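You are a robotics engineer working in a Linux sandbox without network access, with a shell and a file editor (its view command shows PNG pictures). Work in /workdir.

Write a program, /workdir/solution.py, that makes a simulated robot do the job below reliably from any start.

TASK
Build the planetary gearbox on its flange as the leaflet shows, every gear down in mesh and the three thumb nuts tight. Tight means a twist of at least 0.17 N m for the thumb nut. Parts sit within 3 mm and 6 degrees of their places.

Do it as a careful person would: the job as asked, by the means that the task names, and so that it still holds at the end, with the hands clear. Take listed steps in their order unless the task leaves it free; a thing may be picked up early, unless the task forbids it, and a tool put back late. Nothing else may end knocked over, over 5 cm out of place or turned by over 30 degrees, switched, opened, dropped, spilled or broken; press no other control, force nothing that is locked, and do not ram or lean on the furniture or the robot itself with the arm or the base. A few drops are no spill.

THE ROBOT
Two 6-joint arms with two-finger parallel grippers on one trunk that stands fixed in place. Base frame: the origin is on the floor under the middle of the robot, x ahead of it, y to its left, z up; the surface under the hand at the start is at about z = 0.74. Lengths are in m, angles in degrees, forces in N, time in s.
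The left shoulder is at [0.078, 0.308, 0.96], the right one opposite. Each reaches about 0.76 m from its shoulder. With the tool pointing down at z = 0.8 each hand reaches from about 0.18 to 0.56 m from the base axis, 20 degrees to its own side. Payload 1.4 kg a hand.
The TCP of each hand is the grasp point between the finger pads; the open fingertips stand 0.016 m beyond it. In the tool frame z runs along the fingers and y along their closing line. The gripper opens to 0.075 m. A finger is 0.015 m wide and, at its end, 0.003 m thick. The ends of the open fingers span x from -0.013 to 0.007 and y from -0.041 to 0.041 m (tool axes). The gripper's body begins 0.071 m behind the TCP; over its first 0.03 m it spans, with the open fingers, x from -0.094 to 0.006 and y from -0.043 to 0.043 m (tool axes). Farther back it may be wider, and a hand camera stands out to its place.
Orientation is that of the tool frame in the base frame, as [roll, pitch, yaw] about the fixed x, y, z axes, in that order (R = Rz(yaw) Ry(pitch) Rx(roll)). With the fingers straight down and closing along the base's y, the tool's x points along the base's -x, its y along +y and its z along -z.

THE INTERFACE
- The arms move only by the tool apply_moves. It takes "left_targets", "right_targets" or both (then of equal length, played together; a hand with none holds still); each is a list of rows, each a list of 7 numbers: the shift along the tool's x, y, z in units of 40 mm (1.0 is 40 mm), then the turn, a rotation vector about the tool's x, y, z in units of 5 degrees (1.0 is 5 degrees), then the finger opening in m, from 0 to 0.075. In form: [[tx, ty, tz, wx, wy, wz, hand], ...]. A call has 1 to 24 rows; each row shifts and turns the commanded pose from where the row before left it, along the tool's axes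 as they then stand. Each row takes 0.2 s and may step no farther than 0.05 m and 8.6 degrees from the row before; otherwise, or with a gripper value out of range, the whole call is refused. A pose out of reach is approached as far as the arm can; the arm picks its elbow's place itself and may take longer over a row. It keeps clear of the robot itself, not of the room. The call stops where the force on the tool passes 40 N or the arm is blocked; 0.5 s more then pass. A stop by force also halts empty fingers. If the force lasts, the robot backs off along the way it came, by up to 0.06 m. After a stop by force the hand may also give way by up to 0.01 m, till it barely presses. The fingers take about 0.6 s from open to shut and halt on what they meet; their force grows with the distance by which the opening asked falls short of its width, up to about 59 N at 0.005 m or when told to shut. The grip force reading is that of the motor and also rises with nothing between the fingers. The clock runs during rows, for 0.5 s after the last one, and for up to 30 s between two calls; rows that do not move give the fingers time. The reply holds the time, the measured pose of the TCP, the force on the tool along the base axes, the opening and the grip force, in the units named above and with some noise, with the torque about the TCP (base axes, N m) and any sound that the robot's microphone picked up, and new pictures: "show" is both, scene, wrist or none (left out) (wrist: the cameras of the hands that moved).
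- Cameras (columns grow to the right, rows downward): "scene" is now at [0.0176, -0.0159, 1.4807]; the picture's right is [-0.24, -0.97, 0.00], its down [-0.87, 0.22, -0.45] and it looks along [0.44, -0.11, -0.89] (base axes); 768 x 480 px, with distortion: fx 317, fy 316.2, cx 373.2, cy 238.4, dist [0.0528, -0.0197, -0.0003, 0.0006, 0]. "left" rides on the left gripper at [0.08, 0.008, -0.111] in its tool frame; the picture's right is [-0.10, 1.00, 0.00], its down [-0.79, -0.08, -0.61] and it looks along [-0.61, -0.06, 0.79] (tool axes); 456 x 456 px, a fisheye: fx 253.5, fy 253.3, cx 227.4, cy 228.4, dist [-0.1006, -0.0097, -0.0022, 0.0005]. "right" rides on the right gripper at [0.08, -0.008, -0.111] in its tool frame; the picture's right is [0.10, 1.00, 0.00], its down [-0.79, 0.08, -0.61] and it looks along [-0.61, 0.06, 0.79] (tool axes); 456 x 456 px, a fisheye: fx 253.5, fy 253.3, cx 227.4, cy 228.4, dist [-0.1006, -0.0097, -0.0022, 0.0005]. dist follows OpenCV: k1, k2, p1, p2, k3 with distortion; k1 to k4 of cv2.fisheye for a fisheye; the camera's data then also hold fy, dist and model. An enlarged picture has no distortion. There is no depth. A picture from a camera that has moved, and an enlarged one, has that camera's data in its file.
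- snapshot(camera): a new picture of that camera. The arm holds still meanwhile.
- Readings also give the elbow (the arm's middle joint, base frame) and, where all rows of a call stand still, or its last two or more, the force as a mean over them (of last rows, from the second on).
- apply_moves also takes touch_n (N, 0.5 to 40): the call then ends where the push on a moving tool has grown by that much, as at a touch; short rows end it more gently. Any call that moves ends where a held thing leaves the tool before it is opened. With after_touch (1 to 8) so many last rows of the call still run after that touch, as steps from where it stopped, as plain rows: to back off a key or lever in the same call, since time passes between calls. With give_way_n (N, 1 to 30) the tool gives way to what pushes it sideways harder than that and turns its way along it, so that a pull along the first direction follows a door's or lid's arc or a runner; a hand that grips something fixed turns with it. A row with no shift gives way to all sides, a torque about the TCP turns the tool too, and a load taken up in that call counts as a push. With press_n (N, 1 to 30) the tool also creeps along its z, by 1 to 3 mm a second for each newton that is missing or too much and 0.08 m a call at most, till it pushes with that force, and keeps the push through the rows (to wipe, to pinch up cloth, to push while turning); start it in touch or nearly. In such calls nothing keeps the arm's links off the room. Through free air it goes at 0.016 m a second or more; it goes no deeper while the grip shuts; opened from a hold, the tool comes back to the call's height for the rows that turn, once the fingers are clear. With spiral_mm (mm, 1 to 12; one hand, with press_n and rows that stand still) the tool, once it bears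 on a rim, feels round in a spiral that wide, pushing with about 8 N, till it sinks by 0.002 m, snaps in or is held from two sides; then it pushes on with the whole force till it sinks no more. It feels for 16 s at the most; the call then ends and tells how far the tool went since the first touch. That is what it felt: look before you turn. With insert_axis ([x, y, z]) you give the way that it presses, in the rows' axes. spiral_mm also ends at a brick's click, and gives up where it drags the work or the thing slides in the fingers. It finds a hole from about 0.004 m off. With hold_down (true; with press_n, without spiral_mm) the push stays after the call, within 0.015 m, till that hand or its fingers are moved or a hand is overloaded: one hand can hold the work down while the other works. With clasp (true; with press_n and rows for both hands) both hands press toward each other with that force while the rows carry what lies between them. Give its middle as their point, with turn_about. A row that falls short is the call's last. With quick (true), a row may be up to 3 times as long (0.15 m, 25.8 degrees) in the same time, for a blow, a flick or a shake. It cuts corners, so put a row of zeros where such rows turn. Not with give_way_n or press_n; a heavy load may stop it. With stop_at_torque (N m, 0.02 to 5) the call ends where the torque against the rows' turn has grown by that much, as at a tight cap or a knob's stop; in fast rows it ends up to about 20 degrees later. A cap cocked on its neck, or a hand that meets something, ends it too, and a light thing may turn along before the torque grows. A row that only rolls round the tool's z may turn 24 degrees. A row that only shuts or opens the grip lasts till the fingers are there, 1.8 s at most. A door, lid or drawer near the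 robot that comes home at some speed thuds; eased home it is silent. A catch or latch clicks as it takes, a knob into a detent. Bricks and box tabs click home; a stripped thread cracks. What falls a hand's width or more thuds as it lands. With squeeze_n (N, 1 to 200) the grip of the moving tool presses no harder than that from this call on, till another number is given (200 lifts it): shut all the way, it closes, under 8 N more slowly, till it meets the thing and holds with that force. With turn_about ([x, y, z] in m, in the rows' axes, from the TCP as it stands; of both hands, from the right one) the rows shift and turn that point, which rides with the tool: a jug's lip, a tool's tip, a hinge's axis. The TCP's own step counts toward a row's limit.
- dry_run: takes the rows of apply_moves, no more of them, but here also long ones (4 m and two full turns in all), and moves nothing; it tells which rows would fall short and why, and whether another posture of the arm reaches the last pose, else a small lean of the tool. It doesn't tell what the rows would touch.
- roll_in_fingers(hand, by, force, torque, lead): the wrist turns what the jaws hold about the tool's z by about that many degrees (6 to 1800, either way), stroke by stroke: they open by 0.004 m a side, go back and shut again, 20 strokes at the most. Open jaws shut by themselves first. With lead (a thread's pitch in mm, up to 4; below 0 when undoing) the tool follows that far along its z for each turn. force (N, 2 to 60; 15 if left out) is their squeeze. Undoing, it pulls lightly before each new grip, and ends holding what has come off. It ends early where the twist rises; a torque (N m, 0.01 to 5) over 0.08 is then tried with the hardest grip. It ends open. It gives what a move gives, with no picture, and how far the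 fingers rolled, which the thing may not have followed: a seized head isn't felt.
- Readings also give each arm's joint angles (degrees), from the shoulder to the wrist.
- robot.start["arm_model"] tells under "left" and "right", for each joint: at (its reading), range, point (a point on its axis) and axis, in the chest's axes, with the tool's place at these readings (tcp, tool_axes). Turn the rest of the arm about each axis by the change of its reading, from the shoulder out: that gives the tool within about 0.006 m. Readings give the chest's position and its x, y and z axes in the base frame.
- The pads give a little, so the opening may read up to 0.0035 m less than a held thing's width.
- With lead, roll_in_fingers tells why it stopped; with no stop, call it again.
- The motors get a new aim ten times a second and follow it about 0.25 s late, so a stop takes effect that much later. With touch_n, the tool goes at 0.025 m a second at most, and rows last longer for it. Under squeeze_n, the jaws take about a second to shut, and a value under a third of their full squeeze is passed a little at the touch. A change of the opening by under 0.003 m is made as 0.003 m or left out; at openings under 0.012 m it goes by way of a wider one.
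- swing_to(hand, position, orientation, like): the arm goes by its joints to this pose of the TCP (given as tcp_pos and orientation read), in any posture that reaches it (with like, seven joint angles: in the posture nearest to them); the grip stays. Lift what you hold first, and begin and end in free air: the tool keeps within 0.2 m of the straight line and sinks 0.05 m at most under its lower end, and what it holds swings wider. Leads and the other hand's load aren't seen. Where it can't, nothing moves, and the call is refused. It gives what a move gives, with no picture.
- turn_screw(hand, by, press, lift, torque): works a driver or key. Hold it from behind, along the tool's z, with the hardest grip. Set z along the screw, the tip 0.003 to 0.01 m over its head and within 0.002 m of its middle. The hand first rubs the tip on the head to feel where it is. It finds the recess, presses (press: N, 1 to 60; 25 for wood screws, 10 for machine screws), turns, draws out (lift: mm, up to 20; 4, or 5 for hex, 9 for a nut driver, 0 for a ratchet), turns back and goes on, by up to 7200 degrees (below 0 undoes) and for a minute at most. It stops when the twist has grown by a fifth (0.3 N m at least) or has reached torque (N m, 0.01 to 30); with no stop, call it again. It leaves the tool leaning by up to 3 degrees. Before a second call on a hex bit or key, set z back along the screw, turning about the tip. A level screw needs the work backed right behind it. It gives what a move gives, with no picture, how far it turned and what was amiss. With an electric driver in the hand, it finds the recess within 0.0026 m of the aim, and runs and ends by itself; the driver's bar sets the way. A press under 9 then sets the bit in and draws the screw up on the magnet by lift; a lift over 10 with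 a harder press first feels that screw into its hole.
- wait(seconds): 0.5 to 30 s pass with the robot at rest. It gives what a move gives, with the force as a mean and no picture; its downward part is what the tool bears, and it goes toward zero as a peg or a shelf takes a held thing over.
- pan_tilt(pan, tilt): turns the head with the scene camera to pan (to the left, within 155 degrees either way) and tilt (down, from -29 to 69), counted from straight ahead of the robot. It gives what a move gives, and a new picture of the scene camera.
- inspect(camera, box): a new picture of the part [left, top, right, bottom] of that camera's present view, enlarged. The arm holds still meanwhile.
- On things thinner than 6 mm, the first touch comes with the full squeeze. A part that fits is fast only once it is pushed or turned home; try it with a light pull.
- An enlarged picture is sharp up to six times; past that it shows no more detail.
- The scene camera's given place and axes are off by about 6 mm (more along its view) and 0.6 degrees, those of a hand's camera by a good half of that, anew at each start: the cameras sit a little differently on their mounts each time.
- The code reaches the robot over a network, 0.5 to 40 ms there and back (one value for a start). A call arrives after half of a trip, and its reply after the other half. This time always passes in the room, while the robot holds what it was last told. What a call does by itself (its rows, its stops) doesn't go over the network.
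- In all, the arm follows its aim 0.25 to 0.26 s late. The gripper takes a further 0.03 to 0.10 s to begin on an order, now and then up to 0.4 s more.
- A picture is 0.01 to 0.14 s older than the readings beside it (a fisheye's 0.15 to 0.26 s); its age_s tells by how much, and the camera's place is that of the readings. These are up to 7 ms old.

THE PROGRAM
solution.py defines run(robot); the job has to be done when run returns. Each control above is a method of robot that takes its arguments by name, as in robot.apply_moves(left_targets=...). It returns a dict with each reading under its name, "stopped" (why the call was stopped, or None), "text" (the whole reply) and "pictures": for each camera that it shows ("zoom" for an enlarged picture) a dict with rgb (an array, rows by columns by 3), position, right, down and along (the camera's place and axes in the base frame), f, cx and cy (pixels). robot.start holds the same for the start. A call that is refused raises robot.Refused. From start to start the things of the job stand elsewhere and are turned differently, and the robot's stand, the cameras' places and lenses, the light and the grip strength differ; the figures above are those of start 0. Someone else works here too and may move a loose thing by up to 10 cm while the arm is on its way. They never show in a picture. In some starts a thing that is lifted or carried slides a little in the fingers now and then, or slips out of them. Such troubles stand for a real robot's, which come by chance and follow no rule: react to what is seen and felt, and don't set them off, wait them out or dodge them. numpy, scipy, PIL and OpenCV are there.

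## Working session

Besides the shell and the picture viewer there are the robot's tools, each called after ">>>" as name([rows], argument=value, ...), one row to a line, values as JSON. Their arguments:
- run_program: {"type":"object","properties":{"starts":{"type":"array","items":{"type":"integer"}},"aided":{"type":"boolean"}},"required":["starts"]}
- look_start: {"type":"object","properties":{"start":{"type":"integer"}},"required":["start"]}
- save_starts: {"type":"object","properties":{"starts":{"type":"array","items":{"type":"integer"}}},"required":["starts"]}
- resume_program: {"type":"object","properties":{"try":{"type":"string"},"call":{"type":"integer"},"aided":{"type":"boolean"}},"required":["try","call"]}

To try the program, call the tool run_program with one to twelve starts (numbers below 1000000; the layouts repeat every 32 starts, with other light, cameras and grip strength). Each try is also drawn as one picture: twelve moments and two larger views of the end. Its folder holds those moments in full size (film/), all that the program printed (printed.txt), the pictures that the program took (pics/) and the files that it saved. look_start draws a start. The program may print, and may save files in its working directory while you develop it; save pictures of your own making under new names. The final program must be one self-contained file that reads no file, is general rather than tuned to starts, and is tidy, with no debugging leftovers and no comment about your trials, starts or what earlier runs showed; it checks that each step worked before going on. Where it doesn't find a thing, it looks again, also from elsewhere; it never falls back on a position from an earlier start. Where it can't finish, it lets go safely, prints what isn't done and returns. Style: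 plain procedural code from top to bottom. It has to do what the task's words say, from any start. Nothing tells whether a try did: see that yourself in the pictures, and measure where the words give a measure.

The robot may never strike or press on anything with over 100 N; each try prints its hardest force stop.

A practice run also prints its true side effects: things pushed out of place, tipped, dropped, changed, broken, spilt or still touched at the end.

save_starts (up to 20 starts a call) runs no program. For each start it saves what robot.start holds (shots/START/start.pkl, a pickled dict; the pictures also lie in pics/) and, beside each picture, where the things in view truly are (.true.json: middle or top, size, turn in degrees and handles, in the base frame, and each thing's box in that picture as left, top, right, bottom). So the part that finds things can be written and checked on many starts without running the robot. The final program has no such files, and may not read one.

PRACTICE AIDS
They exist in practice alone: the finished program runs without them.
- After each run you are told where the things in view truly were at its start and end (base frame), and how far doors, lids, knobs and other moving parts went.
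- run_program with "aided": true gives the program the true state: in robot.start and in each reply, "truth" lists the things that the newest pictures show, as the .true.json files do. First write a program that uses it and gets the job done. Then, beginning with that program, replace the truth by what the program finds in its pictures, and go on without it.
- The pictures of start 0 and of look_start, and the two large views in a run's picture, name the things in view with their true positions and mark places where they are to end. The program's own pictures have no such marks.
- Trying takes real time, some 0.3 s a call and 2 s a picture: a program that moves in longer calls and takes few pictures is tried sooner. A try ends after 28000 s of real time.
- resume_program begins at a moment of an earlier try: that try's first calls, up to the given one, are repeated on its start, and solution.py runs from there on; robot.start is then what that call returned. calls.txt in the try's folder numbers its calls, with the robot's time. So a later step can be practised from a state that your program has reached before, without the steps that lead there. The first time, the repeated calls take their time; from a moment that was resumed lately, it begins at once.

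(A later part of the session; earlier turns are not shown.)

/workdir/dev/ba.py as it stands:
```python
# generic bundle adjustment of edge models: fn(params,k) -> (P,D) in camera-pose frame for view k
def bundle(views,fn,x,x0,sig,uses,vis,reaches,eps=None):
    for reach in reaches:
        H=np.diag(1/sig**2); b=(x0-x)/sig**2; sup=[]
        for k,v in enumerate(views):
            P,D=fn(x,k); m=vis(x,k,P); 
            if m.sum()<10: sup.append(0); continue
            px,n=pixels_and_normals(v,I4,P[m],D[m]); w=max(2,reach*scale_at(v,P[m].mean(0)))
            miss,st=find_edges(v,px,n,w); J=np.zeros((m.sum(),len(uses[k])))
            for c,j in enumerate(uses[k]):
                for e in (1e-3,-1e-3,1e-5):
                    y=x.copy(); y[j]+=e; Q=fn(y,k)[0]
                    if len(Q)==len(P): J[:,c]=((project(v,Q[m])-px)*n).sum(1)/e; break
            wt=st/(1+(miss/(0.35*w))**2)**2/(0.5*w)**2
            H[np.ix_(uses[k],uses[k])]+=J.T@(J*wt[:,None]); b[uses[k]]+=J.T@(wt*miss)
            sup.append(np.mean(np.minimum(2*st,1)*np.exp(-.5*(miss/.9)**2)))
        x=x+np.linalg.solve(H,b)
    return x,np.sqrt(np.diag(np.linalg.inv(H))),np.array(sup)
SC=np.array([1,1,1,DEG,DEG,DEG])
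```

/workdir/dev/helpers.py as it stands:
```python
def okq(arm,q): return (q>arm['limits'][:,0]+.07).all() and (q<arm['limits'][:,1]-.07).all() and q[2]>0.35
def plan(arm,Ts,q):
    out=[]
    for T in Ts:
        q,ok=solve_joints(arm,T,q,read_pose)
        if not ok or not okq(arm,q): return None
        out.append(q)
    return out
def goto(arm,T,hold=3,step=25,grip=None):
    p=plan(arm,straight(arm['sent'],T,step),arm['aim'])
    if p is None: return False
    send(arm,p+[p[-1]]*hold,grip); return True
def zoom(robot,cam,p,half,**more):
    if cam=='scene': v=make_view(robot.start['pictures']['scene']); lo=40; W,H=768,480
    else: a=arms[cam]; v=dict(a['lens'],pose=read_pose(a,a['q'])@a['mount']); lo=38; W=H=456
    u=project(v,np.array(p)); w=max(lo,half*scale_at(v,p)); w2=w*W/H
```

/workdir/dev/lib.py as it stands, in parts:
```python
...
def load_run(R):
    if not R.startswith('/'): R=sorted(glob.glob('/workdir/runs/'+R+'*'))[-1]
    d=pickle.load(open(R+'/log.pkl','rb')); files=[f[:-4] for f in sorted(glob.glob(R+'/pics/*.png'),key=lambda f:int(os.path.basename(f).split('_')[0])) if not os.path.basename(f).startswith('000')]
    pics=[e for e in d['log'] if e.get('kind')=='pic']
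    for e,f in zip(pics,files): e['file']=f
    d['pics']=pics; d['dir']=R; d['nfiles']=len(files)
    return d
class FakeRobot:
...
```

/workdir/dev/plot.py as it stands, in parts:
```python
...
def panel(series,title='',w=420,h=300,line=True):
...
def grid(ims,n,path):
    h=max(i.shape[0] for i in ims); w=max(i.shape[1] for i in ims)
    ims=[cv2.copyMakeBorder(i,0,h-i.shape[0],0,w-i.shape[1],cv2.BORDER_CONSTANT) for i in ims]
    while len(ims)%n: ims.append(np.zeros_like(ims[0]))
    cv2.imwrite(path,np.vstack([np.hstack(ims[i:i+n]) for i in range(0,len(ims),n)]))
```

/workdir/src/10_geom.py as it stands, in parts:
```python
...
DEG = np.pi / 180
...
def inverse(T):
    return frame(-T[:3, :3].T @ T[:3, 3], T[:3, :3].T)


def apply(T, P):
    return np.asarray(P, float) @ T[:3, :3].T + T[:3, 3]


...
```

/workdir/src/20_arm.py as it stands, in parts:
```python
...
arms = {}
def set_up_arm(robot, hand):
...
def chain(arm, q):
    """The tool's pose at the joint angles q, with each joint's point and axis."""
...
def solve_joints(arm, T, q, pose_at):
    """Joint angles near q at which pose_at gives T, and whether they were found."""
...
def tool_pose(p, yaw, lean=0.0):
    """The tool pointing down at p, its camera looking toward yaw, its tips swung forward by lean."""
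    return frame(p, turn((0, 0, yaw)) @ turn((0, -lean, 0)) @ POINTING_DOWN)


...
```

>>> run_program(starts=[3,4], aided=true)

```text
start 3: the program ran to its end; ended at 678 s after 511 calls; force stops 0; side effects: none; picture: runs/008_start3/film.png
truly, at the start (base frame, m): gearbox flange middle [0.465, 0.041, 0.791], turned 86.0 degrees; bronze bush middle [0.551, 0.349, 0.749], turned -115.0 degrees; blue output carrier middle [0.399, 0.176, 0.763], turned 135.0 degrees; orange sun carrier middle [0.389, -0.371, 0.76], turned -57.0 degrees; ring gear middle [0.558, 0.239, 0.753], turned -72.0 degrees; planet gear middle [0.323, 0.32, 0.749], turned 19.0 degrees; planet gear middle [0.451, 0.491, 0.749], turned -170.0 degrees; planet gear middle [0.3, 0.37, 0.749], turned 83.0 degrees; ring gear middle [0.464, -0.143, 0.753], turned 96.0 degrees; planet gear middle [0.422, -0.24, 0.749], turned -58.0 degrees; planet gear middle [0.368, -0.11, 0.749], turned -172.0 degrees; planet gear middle [0.565, -0.227, 0.749], turned 113.0 degrees; red sun gear middle [0.289, 0.189, 0.764], turned 1.0 degrees; gearbox cover middle [0.309, 0.058, 0.753], turned -74.0 degrees; thumb nut middle [0.622, -0.045, 0.746], turned 171.0 degrees; thumb nut middle [0.299, -0.135, 0.746], turned -57.0 degrees
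truly, at the end (base frame, m): gearbox flange middle [0.465, 0.041, 0.791], turned 86.0 degrees; bronze bush middle [0.551, 0.349, 0.749], turned -115.0 degrees; blue output carrier middle [0.399, 0.176, 0.763], turned 135.0 degrees; orange sun carrier middle [0.389, -0.371, 0.76], turned -57.0 degrees; ring gear middle [0.558, 0.239, 0.753], turned -72.0 degrees; planet gear middle [0.323, 0.32, 0.749], turned 19.0 degrees; planet gear middle [0.451, 0.491, 0.749], turned -170.0 degrees; planet gear middle [0.3, 0.37, 0.749], turned 83.0 degrees; ring gear middle [0.464, -0.143, 0.753], turned 96.0 degrees; planet gear middle [0.422, -0.24, 0.749], turned -58.0 degrees; planet gear middle [0.368, -0.11, 0.749], turned -172.0 degrees; planet gear middle [0.565, -0.227, 0.749], turned 113.0 degrees; red sun gear middle [0.289, 0.189, 0.764], turned 1.0 degrees; gearbox cover middle [0.309, 0.058, 0.753], turned -74.0 degrees; thumb nut middle [0.622, -0.045, 0.746], turned 171.0 degrees; thumb nut middle [0.299, -0.135, 0.746], turned -57.0 degrees

start 4: the program ran to its end; ended at 676 s after 511 calls; force stops 0; side effects: none; picture: runs/008_start4/film.png
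truly, at the start (base frame, m): gearbox flange middle [0.474, 0.05, 0.791], turned -90.0 degrees; bronze bush middle [0.319, 0.181, 0.749], turned 111.0 degrees; blue output carrier middle [0.405, 0.417, 0.763], turned 163.0 degrees; orange sun carrier middle [0.498, -0.269, 0.76], turned 116.0 degrees; ring gear middle [0.455, 0.199, 0.753], turned 166.0 degrees; planet gear middle [0.403, 0.308, 0.749], turned -143.0 degrees; planet gear middle [0.571, 0.294, 0.749], turned -94.0 degrees; planet gear middle [0.616, 0.111, 0.749], turned -50.0 degrees; ring gear middle [0.541, -0.099, 0.753], turned 127.0 degrees; planet gear middle [0.369, -0.327, 0.749], turned 131.0 degrees; planet gear middle [0.34, -0.086, 0.749], turned -141.0 degrees; planet gear middle [0.391, -0.167, 0.749], turned 152.0 degrees; red sun gear middle [0.353, -0.268, 0.764], turned -170.0 degrees; gearbox cover middle [0.307, 0.025, 0.753], turned -88.0 degrees; thumb nut middle [0.535, -0.366, 0.746], turned -164.0 degrees; thumb nut middle [0.649, -0.256, 0.746], turned -118.0 degrees
truly, at the end (base frame, m): gearbox flange middle [0.474, 0.05, 0.791], turned -90.0 degrees; bronze bush middle [0.319, 0.181, 0.749], turned 111.0 degrees; blue output carrier middle [0.405, 0.417, 0.763], turned 163.0 degrees; orange sun carrier middle [0.498, -0.269, 0.76], turned 116.0 degrees; ring gear middle [0.455, 0.199, 0.753], turned 166.0 degrees; planet gear middle [0.403, 0.308, 0.749], turned -143.0 degrees; planet gear middle [0.571, 0.294, 0.749], turned -94.0 degrees; planet gear middle [0.616, 0.111, 0.749], turned -50.0 degrees; ring gear middle [0.541, -0.099, 0.753], turned 127.0 degrees; planet gear middle [0.369, -0.327, 0.749], turned 131.0 degrees; planet gear middle [0.34, -0.086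, 0.749], turned -141.0 degrees; planet gear middle [0.391, -0.167, 0.749], turned 152.0 degrees; red sun gear middle [0.353, -0.268, 0.764], turned -170.0 degrees; gearbox cover middle [0.307, 0.025, 0.753], turned -88.0 degrees; thumb nut middle [0.535, -0.366, 0.746], turned -164.0 degrees; thumb nut middle [0.649, -0.256, 0.746], turned -118.0 degrees
```

```bash
cd /workdir && cat > /tmp/b.py <<'E'
exec(open('/workdir/dev/lib.py').read())
import sys
ims=[]
D=[load_run('008_start%d'%s) for s in (3,4)]
def get(d,tag):
    L=d['log']; idx=[i for i,e in enumerate(L) if e['tag']==tag]
    return np.array([L[i]['path'][0] for i in idx])/DEG,np.array([L[i-1]['q'] for i in idx])/DEG,np.array([L[i]['q'] for i in idx])/DEG
for tag in ('ramp','rand','pulse1','pulse2'):
  for j in range(6):
    S=[]
    for d in D:
        c,q0,q1=get(d,tag)
        S.append((c[:,j],q1[:,j]) if tag=='ramp' else (c[:,j]-q0[:,j],q1[:,j]-q0[:,j]))
    ims.append(panel(S,'%s j%d'%(tag,j+1),330,260,line=tag=='ramp'))
grid(ims,6,'/tmp/p.png')
for d in D:
    c,q0,q1=get(d,'step'); print((c-q1)[[i for i in range(len(c)) if i%7>0]].T.round(2))
    c,q0,q1=get(d,'centre'); print('centre',(q1-q0).std(0).round(3))
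E
python3 /tmp/b.py
```

```text
[[ 0.28  0.54  0.36  0.51  0.44  0.22  0.35  0.54  0.35  0.47  0.45  0.45  0.24  0.47  0.44  0.38  0.28  0.47 -0.07 -0.31 -0.37 -0.66 -0.24 -0.35  0.05 -0.34 -0.24 -0.28 -0.37 -0.27 -0.14 -0.24
  -0.36 -0.13 -0.32 -0.26]
 [ 1.19  1.12  0.99  1.23  1.08  0.94  1.01  1.2   1.18  1.23  1.33  1.22  0.65  1.35  1.22  1.11  1.24  1.12 -1.67 -1.99 -1.79 -2.07 -1.85 -2.02 -1.09 -1.68 -1.99 -1.81 -1.73 -1.68 -1.45 -1.52
  -1.66 -1.79 -1.56 -1.72]
 [-1.51 -0.69 -0.67 -0.92 -0.77 -0.57 -1.29 -0.81 -0.8  -0.8  -1.06 -0.97 -0.76 -1.1  -1.17 -0.68 -0.97 -0.79  0.86  1.21  1.03  1.33  1.42  1.36  1.13  1.23  1.51  1.1   0.87  0.95  1.08  0.8
   0.91  1.02  0.83  0.99]
 [ 0.88  0.36  0.4   0.62  0.51  0.4   0.81  0.38  0.36  0.56  0.7   0.69  0.49  0.84  0.9   0.38  0.59  0.56 -0.8  -1.13 -0.82 -1.13 -1.11 -1.15 -1.08 -0.99 -1.13 -0.91 -0.71 -0.81 -0.89 -0.7
  -0.95 -0.89 -0.75 -0.75]
 [ 0.5   0.66  0.39  0.69  0.6   0.41  0.61  0.7   0.4   0.49  0.51  0.52  0.51  0.79  0.51  0.49  0.59  0.73 -0.63 -0.7  -0.6  -0.9  -0.51 -0.5  -0.44 -0.75 -0.41 -0.55 -0.69 -0.49 -0.69 -0.41
  -0.7  -0.38 -0.72 -0.67]
 [ 0.81  0.79  0.4   0.68  0.59  0.38  0.69  0.69  0.5   0.71  0.7   0.69  0.59  0.61  0.59  0.61  0.81  0.71 -0.71 -0.78 -0.56 -0.81 -0.5  -0.8  -0.51 -0.6  -0.5  -0.77 -0.61 -0.57 -0.5  -0.6
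  -0.61 -0.69 -0.69 -0.51]]
centre [0.09 0.06 0.07 0.09 0.09 0.06]
[[ 0.38  0.48  0.6   0.59  0.4   0.66  0.48  0.64  0.56  0.51  0.63  0.37  0.26  0.37  0.37  0.28  0.48  0.56 -0.22 -0.45 -0.41 -0.35 -0.55 -0.32 -0.27 -0.31 -0.31 -0.4  -0.32 -0.37 -0.26 -0.23
  -0.35 -0.45 -0.25 -0.35]
 [ 0.86  1.12  1.06  0.79  0.95  1.02  0.7   1.24  0.84  1.12  1.19  1.23  0.91  0.86  0.58  0.94  0.62  0.91 -1.69 -1.91 -2.07 -1.86 -2.16 -1.7  -1.23 -1.75 -1.9  -1.95 -1.9  -2.19 -1.79 -1.96
  -1.69 -1.62 -1.72 -1.76]
 [-1.03 -1.08 -0.62 -0.47 -0.67 -0.81 -1.   -1.17 -0.68 -0.87 -1.11 -0.99 -0.96 -0.67 -0.05 -0.62 -0.11 -0.62  1.33  1.39  1.69  1.31  1.66  1.3   1.17  1.28  1.31  1.52  1.52  1.77  1.4   1.33
   1.02  1.12  1.11  1.28]
 [ 0.61  0.67  0.42  0.2   0.4   0.37  0.39  0.71  0.26  0.58  0.69  0.59  0.73  0.39 -0.05  0.35 -0.03  0.28 -0.68 -1.   -1.14 -0.74 -1.09 -0.81 -0.9  -0.95 -0.9  -1.21 -1.17 -1.35 -0.93 -0.83
  -0.72 -0.79 -0.69 -0.84]
 [ 0.6   0.6   0.9   0.79  0.48  0.8   0.5   0.81  0.7   0.59  0.91  0.52  0.56  0.59  0.61  0.49  0.8   0.79 -0.58 -0.49 -0.7  -0.5  -0.8  -0.51 -0.58 -0.4  -0.4  -0.5  -0.5  -0.48 -0.53 -0.41
  -0.49 -0.62 -0.71 -0.67]
 [ 0.82  0.71  0.57  0.82  0.83  0.8   0.61  1.09  0.8   0.98  0.84  0.81  0.6   0.51  0.81  0.52  0.92  0.7  -0.84 -0.71 -0.88 -0.61 -0.8  -0.89 -0.72 -0.53 -0.83 -0.68 -0.69 -0.51 -0.61 -0.49
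  -0.71 -0.55 -0.9  -0.8 ]]
centre [0.08 0.04 0.07 0.08 0.08 0.06]
```

View /tmp/p.png

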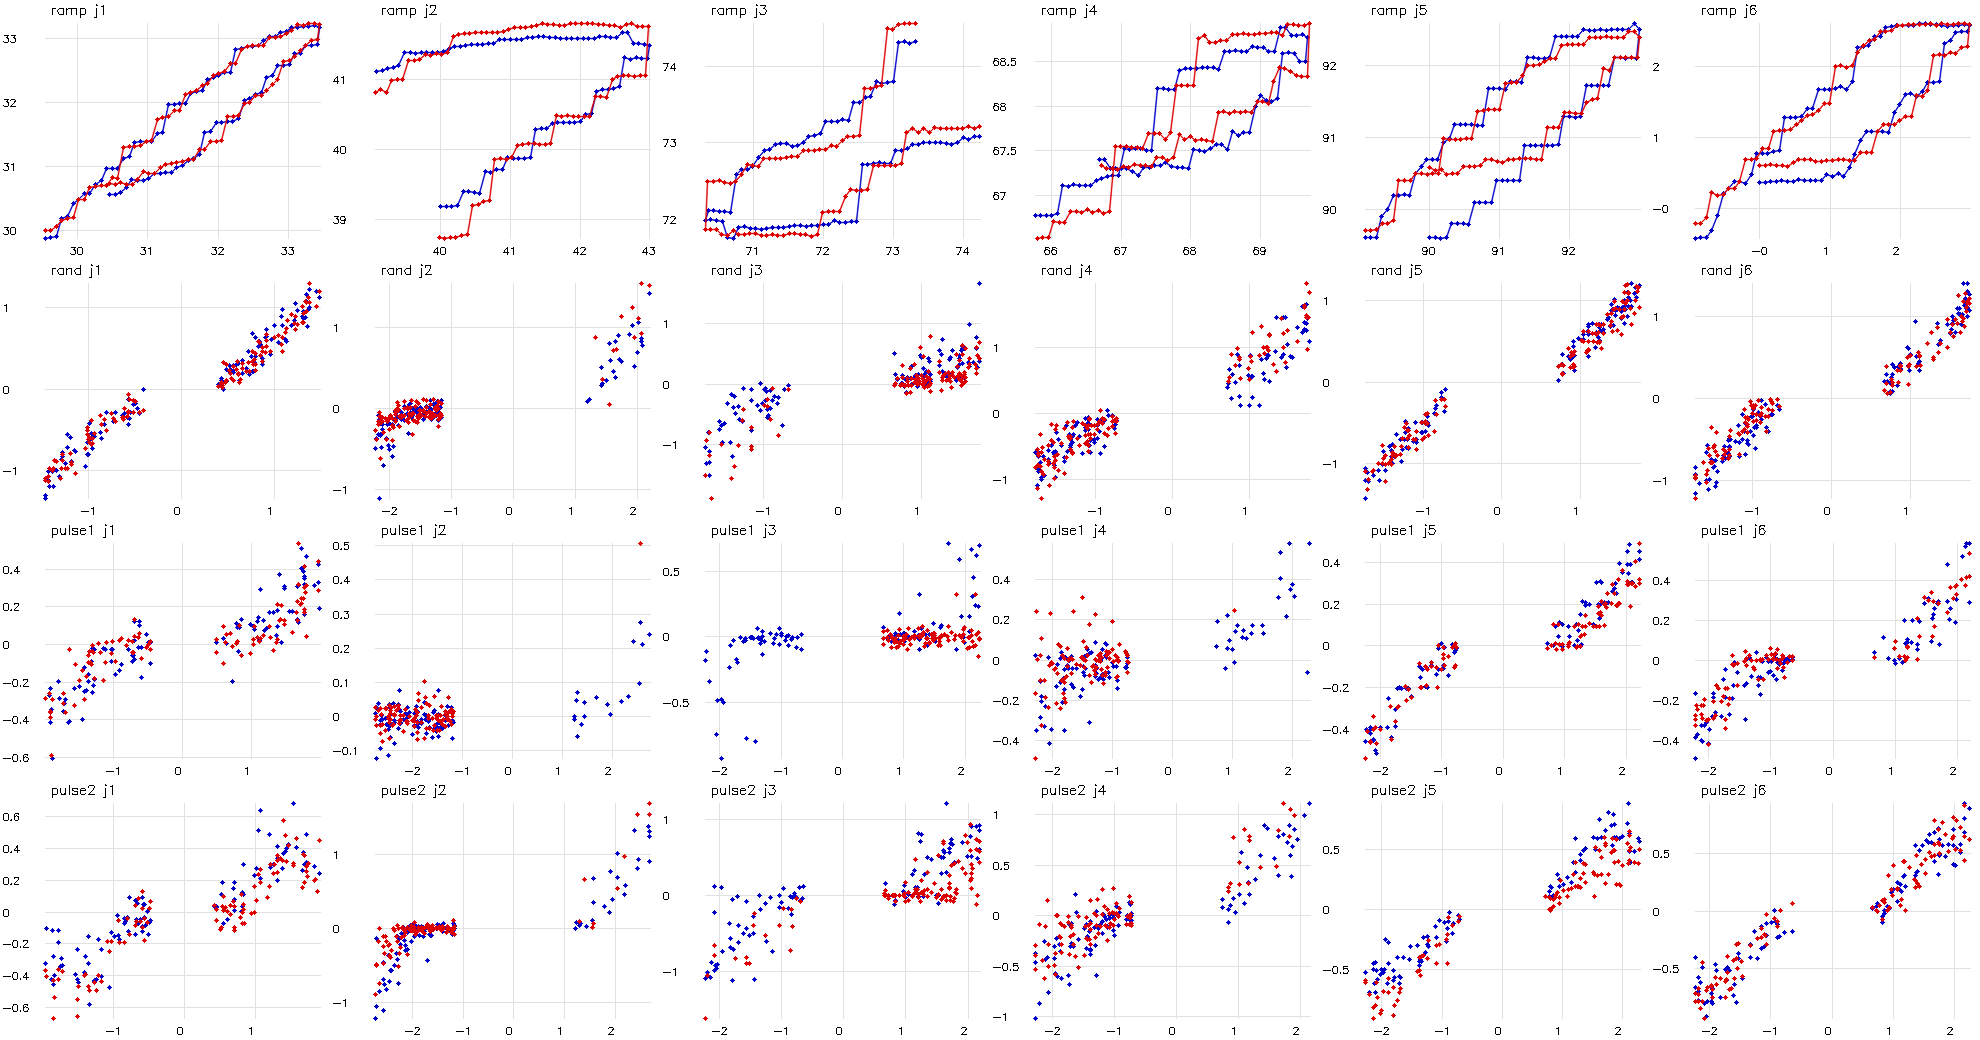

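```bash
cd /workdir
cat dev/fit_finger.py; python3 - <<'E'
exec(open('/workdir/dev/lib.py').read())
d=load_run('007_start3')
ims=[cv2.imread(e['file']+'.png') for e in d['pics'] if e['tag']=='finger'][:4]
import glob
f=sorted(glob.glob(d['dir']+'/film/*'));print(f)
grid(ims,4,'/tmp/p.png')
print(json.load(open(d['pics'][-1]['file']+'.json')))
E
```

```text
exec(open('dev/lib.py').read()); exec(open('dev/ba.py').read())
Z=np.array([16,11,6,0,-8,-14,-24,-36.])
xb=np.array([-2.5,-8.5,-13,-19,-26,-34,-44,-56]); th=np.array([2.5,3.5,4.3,5.2,6.3,7.8,11.8,15.3]); xf=np.array([6.5,6.5]); yi=np.zeros(len(Z))
views=[];grp=[];W=[]
for s in (3,4,6):
    d=load_run(f'007_start{s}')
    for h in HANDS: set_up_arm(FakeRobot(d['start']),h)
    for e in d['pics']:
        if e['tag']=='finger':
            h=e['camera']; views.append(make_view(load_pic(e['file']),arms[h]['mount'])); grp.append((3,4,6).index(s)*2+HANDS.index(h)); W.append(e['width'][h])
print(arms['left']['mount'],W[:8])
n=len(Z); N=3*n+2
def fn(x,k):
    s=shape(); f=np.interp(Z,[-36,16],x[2*n:2*n+2][::-1])
    for sg in(1,-1):
        yi=x[2*n+2:N]
        for X,Y in((x[:n],yi),(f,x[n:2*n]),(f,yi)):
            C=np.c_[X,sg*(W[k]/2+Y),Z]
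            for a,b in zip(C,C[1:]):
                t=(np.arange(8)+.5)/8; s['points'].append(a+np.outer(t,b-a)); s['tangents'].append(np.tile(unit(b-a),(8,1)))
        t=np.linspace(.6,1.9,6); s['points'].append(np.c_[t*0+f[0]-.7,sg*(W[k]/2+t),t*0+16]); s['tangents'].append(np.tile([0,1.,0],(6,1)))
    s=finished(s); T=nudged(I4,x[N+6*grp[k]:N+6*grp[k]+6]*SC)
    return apply(T,s['points']),s['tangents']@T[:3,:3].T
x0=np.r_[xb,th,xf,[0,0,0,.2,.6,1,1.5,2],np.zeros(36)]; sig=np.r_[.3,[3]*(n-1),[2]*n,.01,1,[.3]*n,np.tile([4,4,4,.3,.3,.3],6)]
x=x0.copy()
for g in range(6):
    ks=[k for k in range(len(views)) if grp[k]==g and k%8 in(0,4)]; sh=np.stack(np.meshgrid(*[np.arange(-9,9.1,1)]*3),-1).reshape(-1,3); sc=0
    for k in ks:
        P,D=fn(x0,k); sc=sc+sweep([views[k]],[(dict(shape(),points=P,tangents=D),I4)],I4,sh,[0],1.5)[0]
    x[N+6*g:N+6*g+3]=sh[sc.argmax()]
uses=[list(range(N))+list(range(N+6*g,N+6*g+6)) for g in grp]
x,sd,sup=bundle(views,fn,x,x0,sig,uses,lambda x,k,P:in_picture(views[k],project(views[k],P)),[2,2,1.5,1.5,1,1,1,.7,.7,.5,.5,.4,.3,.3,.2,.2])
print(x[:n],x[n:2*n],x[2*n:N]);print(sd[:N]);print(x[N:].reshape(-1,6),sd[N:N+6]); print(sup)
ims=[]
for k in (0,4,7,11,13,47):
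    P,D=fn(x,k); ims.append(overlay(views[k],[([(dict(shape(),points=P,tangents=D),I4)],I4)],crop=450))
grid(ims,3,'/tmp/p.png')
['/workdir/runs/007_start3/film/00_0s.png', '/workdir/runs/007_start3/film/01_19s.png', '/workdir/runs/007_start3/film/02_45s.png', '/workdir/runs/007_start3/film/03_63s.png', '/workdir/runs/007_start3/film/04_81s.png', '/workdir/runs/007_start3/film/05_106s.png', '/workdir/runs/007_start3/film/06_127s.png', '/workdir/runs/007_start3/film/07_162s.png', '/workdir/runs/007_start3/film/08_192s.png', '/workdir/runs/007_start3/film/09_229s.png', '/workdir/runs/007_start3/film/10_286s.png', '/workdir/runs/007_start3/film/11_325s.png']
{'position': [0.2797, -0.4056, 1.0679], 'right': [-0.0967, 0.9953, -0.003], 'down': [0.796, 0.0792, 0.6001], 'along': [0.5975, 0.0556, -0.7999], 'f': 1417.6, 'cx': 233.2, 'cy': 463.2, 'age_s': 0.253}
```

View /tmp/p.png

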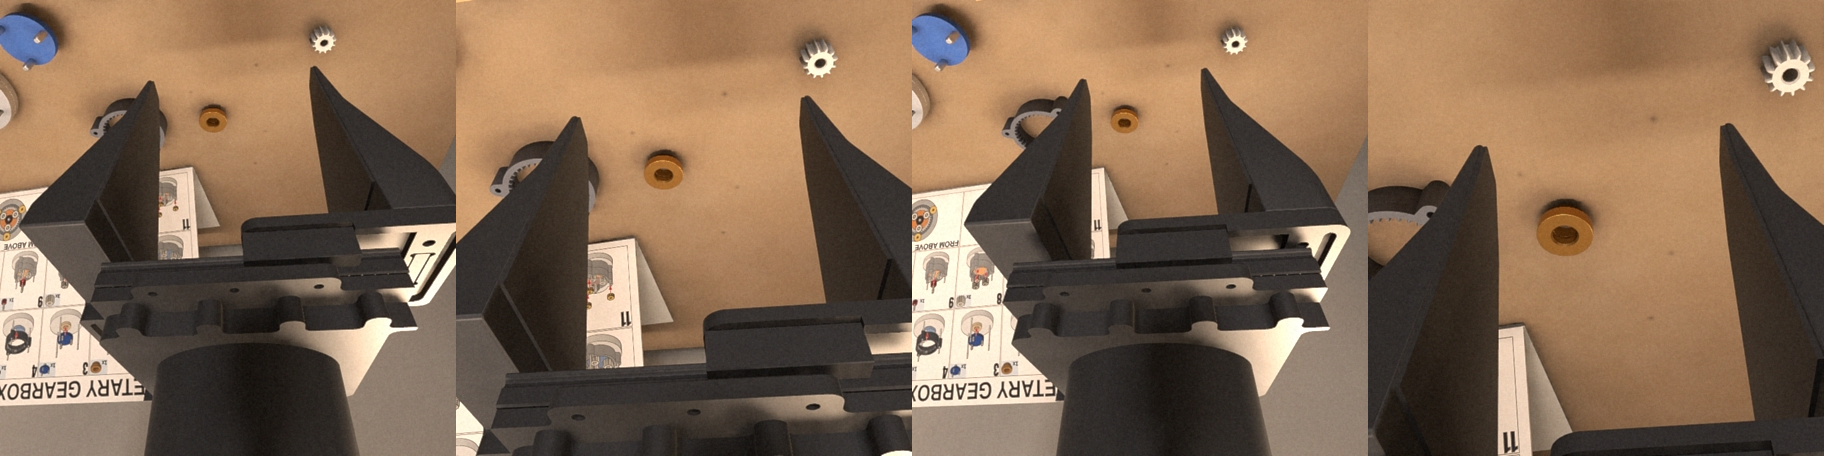

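View /workdir/runs/007_start3/film.png

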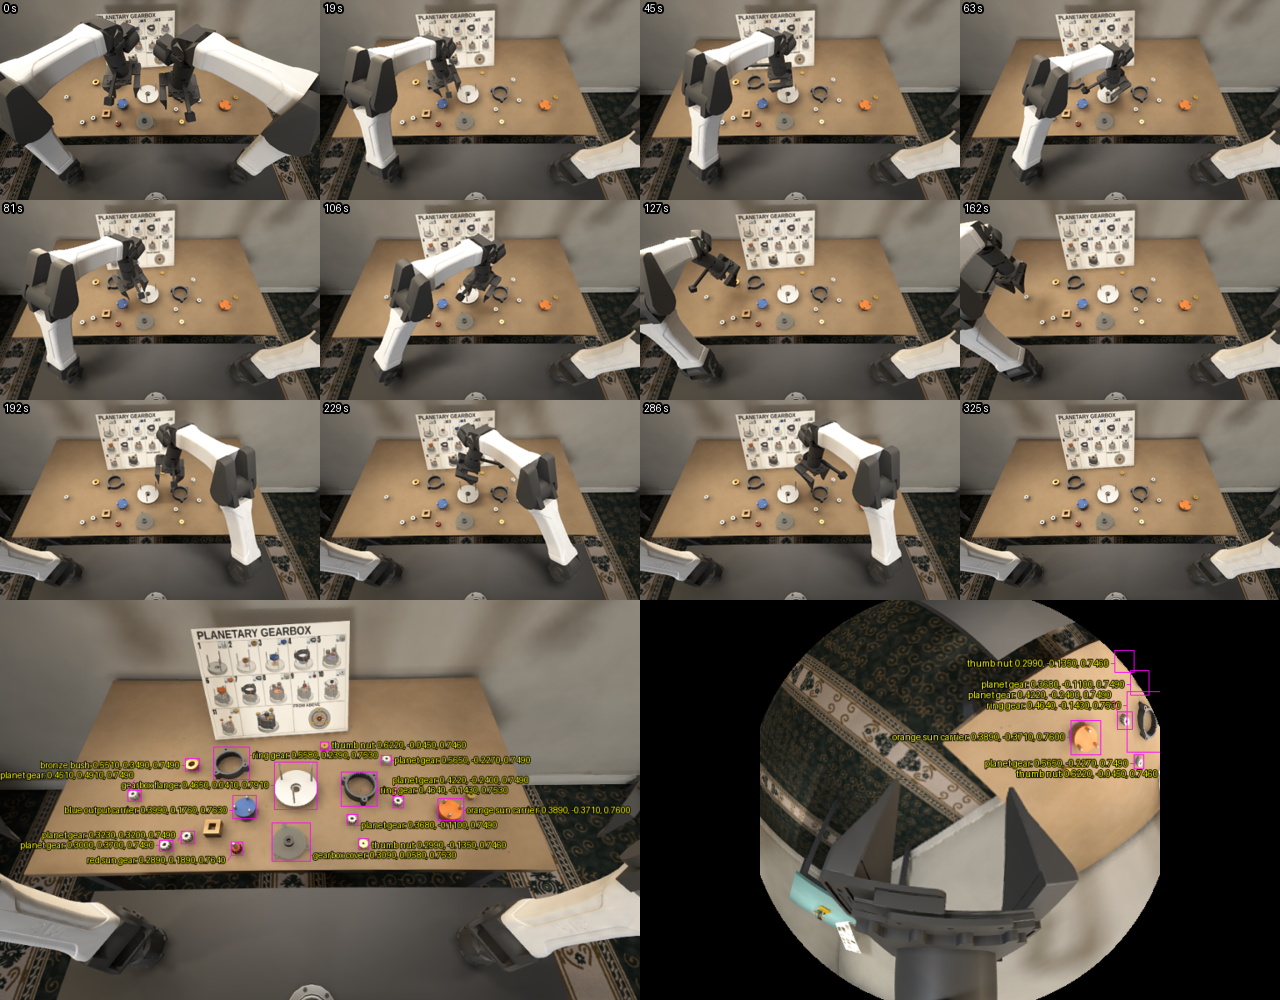

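```bash
cd /workdir && cat > /tmp/b.py <<'E'
exec(open('/workdir/dev/lib.py').read()); exec(open('/workdir/dev/helpers.py').read())
d=load_run('007_start3'); set_up_arm(FakeRobot(d['start']),'left'); a=arms['left']
T,P,A=chain(a,a['at']); print(apply(inverse(T),P))
for z in (770,850,885,920):
  for lean in (0,10,20,35,50):
    row=[]
    for yaw in (0,45,70,90,110):
        ok=[]; q=a['at'].copy()
        for r in range(260,800,10):
            q2,o=solve_joints(a,tool_pose([60+r,300,z],yaw*DEG,lean*DEG),q,read_pose)
            if o: q=q2
            if o and okq(a,q): ok.append(r)
            elif ok: break
        row.append('%s-%s'%(ok[0],ok[-1]) if ok else '   -   ')
    print(z,lean,row)
E
python3 /tmp/b.py
```

```text
[[ 253.68  182.89   77.11]
 [ 236.45  172.03   36.38]
 [ 171.07  129.42 -215.85]
 [ -43.67   -0.65 -240.33]
 [ -77.81  -20.43 -166.29]
 [ -44.05    0.08 -131.03]]
770 0 ['260-480', '260-500', '260-510', '260-530', '260-540']
770 10 ['260-530', '260-530', '260-530', '260-530', '260-530']
770 20 ['260-570', '260-560', '260-540', '260-530', '310-510']
770 35 ['260-630', '260-600', '260-560', '260-520', '   -   ']
770 50 ['280-690', '260-640', '260-570', '350-500', '   -   ']
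850 0 ['260-470', '260-480', '260-490', '260-510', '260-520']
850 10 ['260-510', '260-510', '260-510', '260-510', '260-500']
850 20 ['260-550', '260-540', '260-530', '260-510', '310-480']
850 35 ['260-620', '260-590', '260-550', '260-500', '   -   ']
850 50 ['260-680', '260-630', '260-560', '350-470', '   -   ']
885 0 ['260-450', '260-460', '260-480', '260-490', '260-510']
885 10 ['260-500', '260-500', '260-500', '260-490', '260-480']
885 20 ['260-540', '260-530', '260-510', '260-490', '310-450']
885 35 ['260-610', '260-580', '260-530', '260-480', '   -   ']
885 50 ['260-670', '260-620', '260-550', '350-440', '   -   ']
920 0 ['260-430', '260-440', '260-450', '260-470', '260-480']
920 10 ['260-480', '260-480', '260-480', '260-470', '260-460']
920 20 ['260-530', '260-520', '260-500', '260-460', '310-420']
920 35 ['260-600', '260-570', '260-520', '260-450', '   -   ']
920 50 ['260-660', '260-610', '260-540', '350-400', '   -   ']
```

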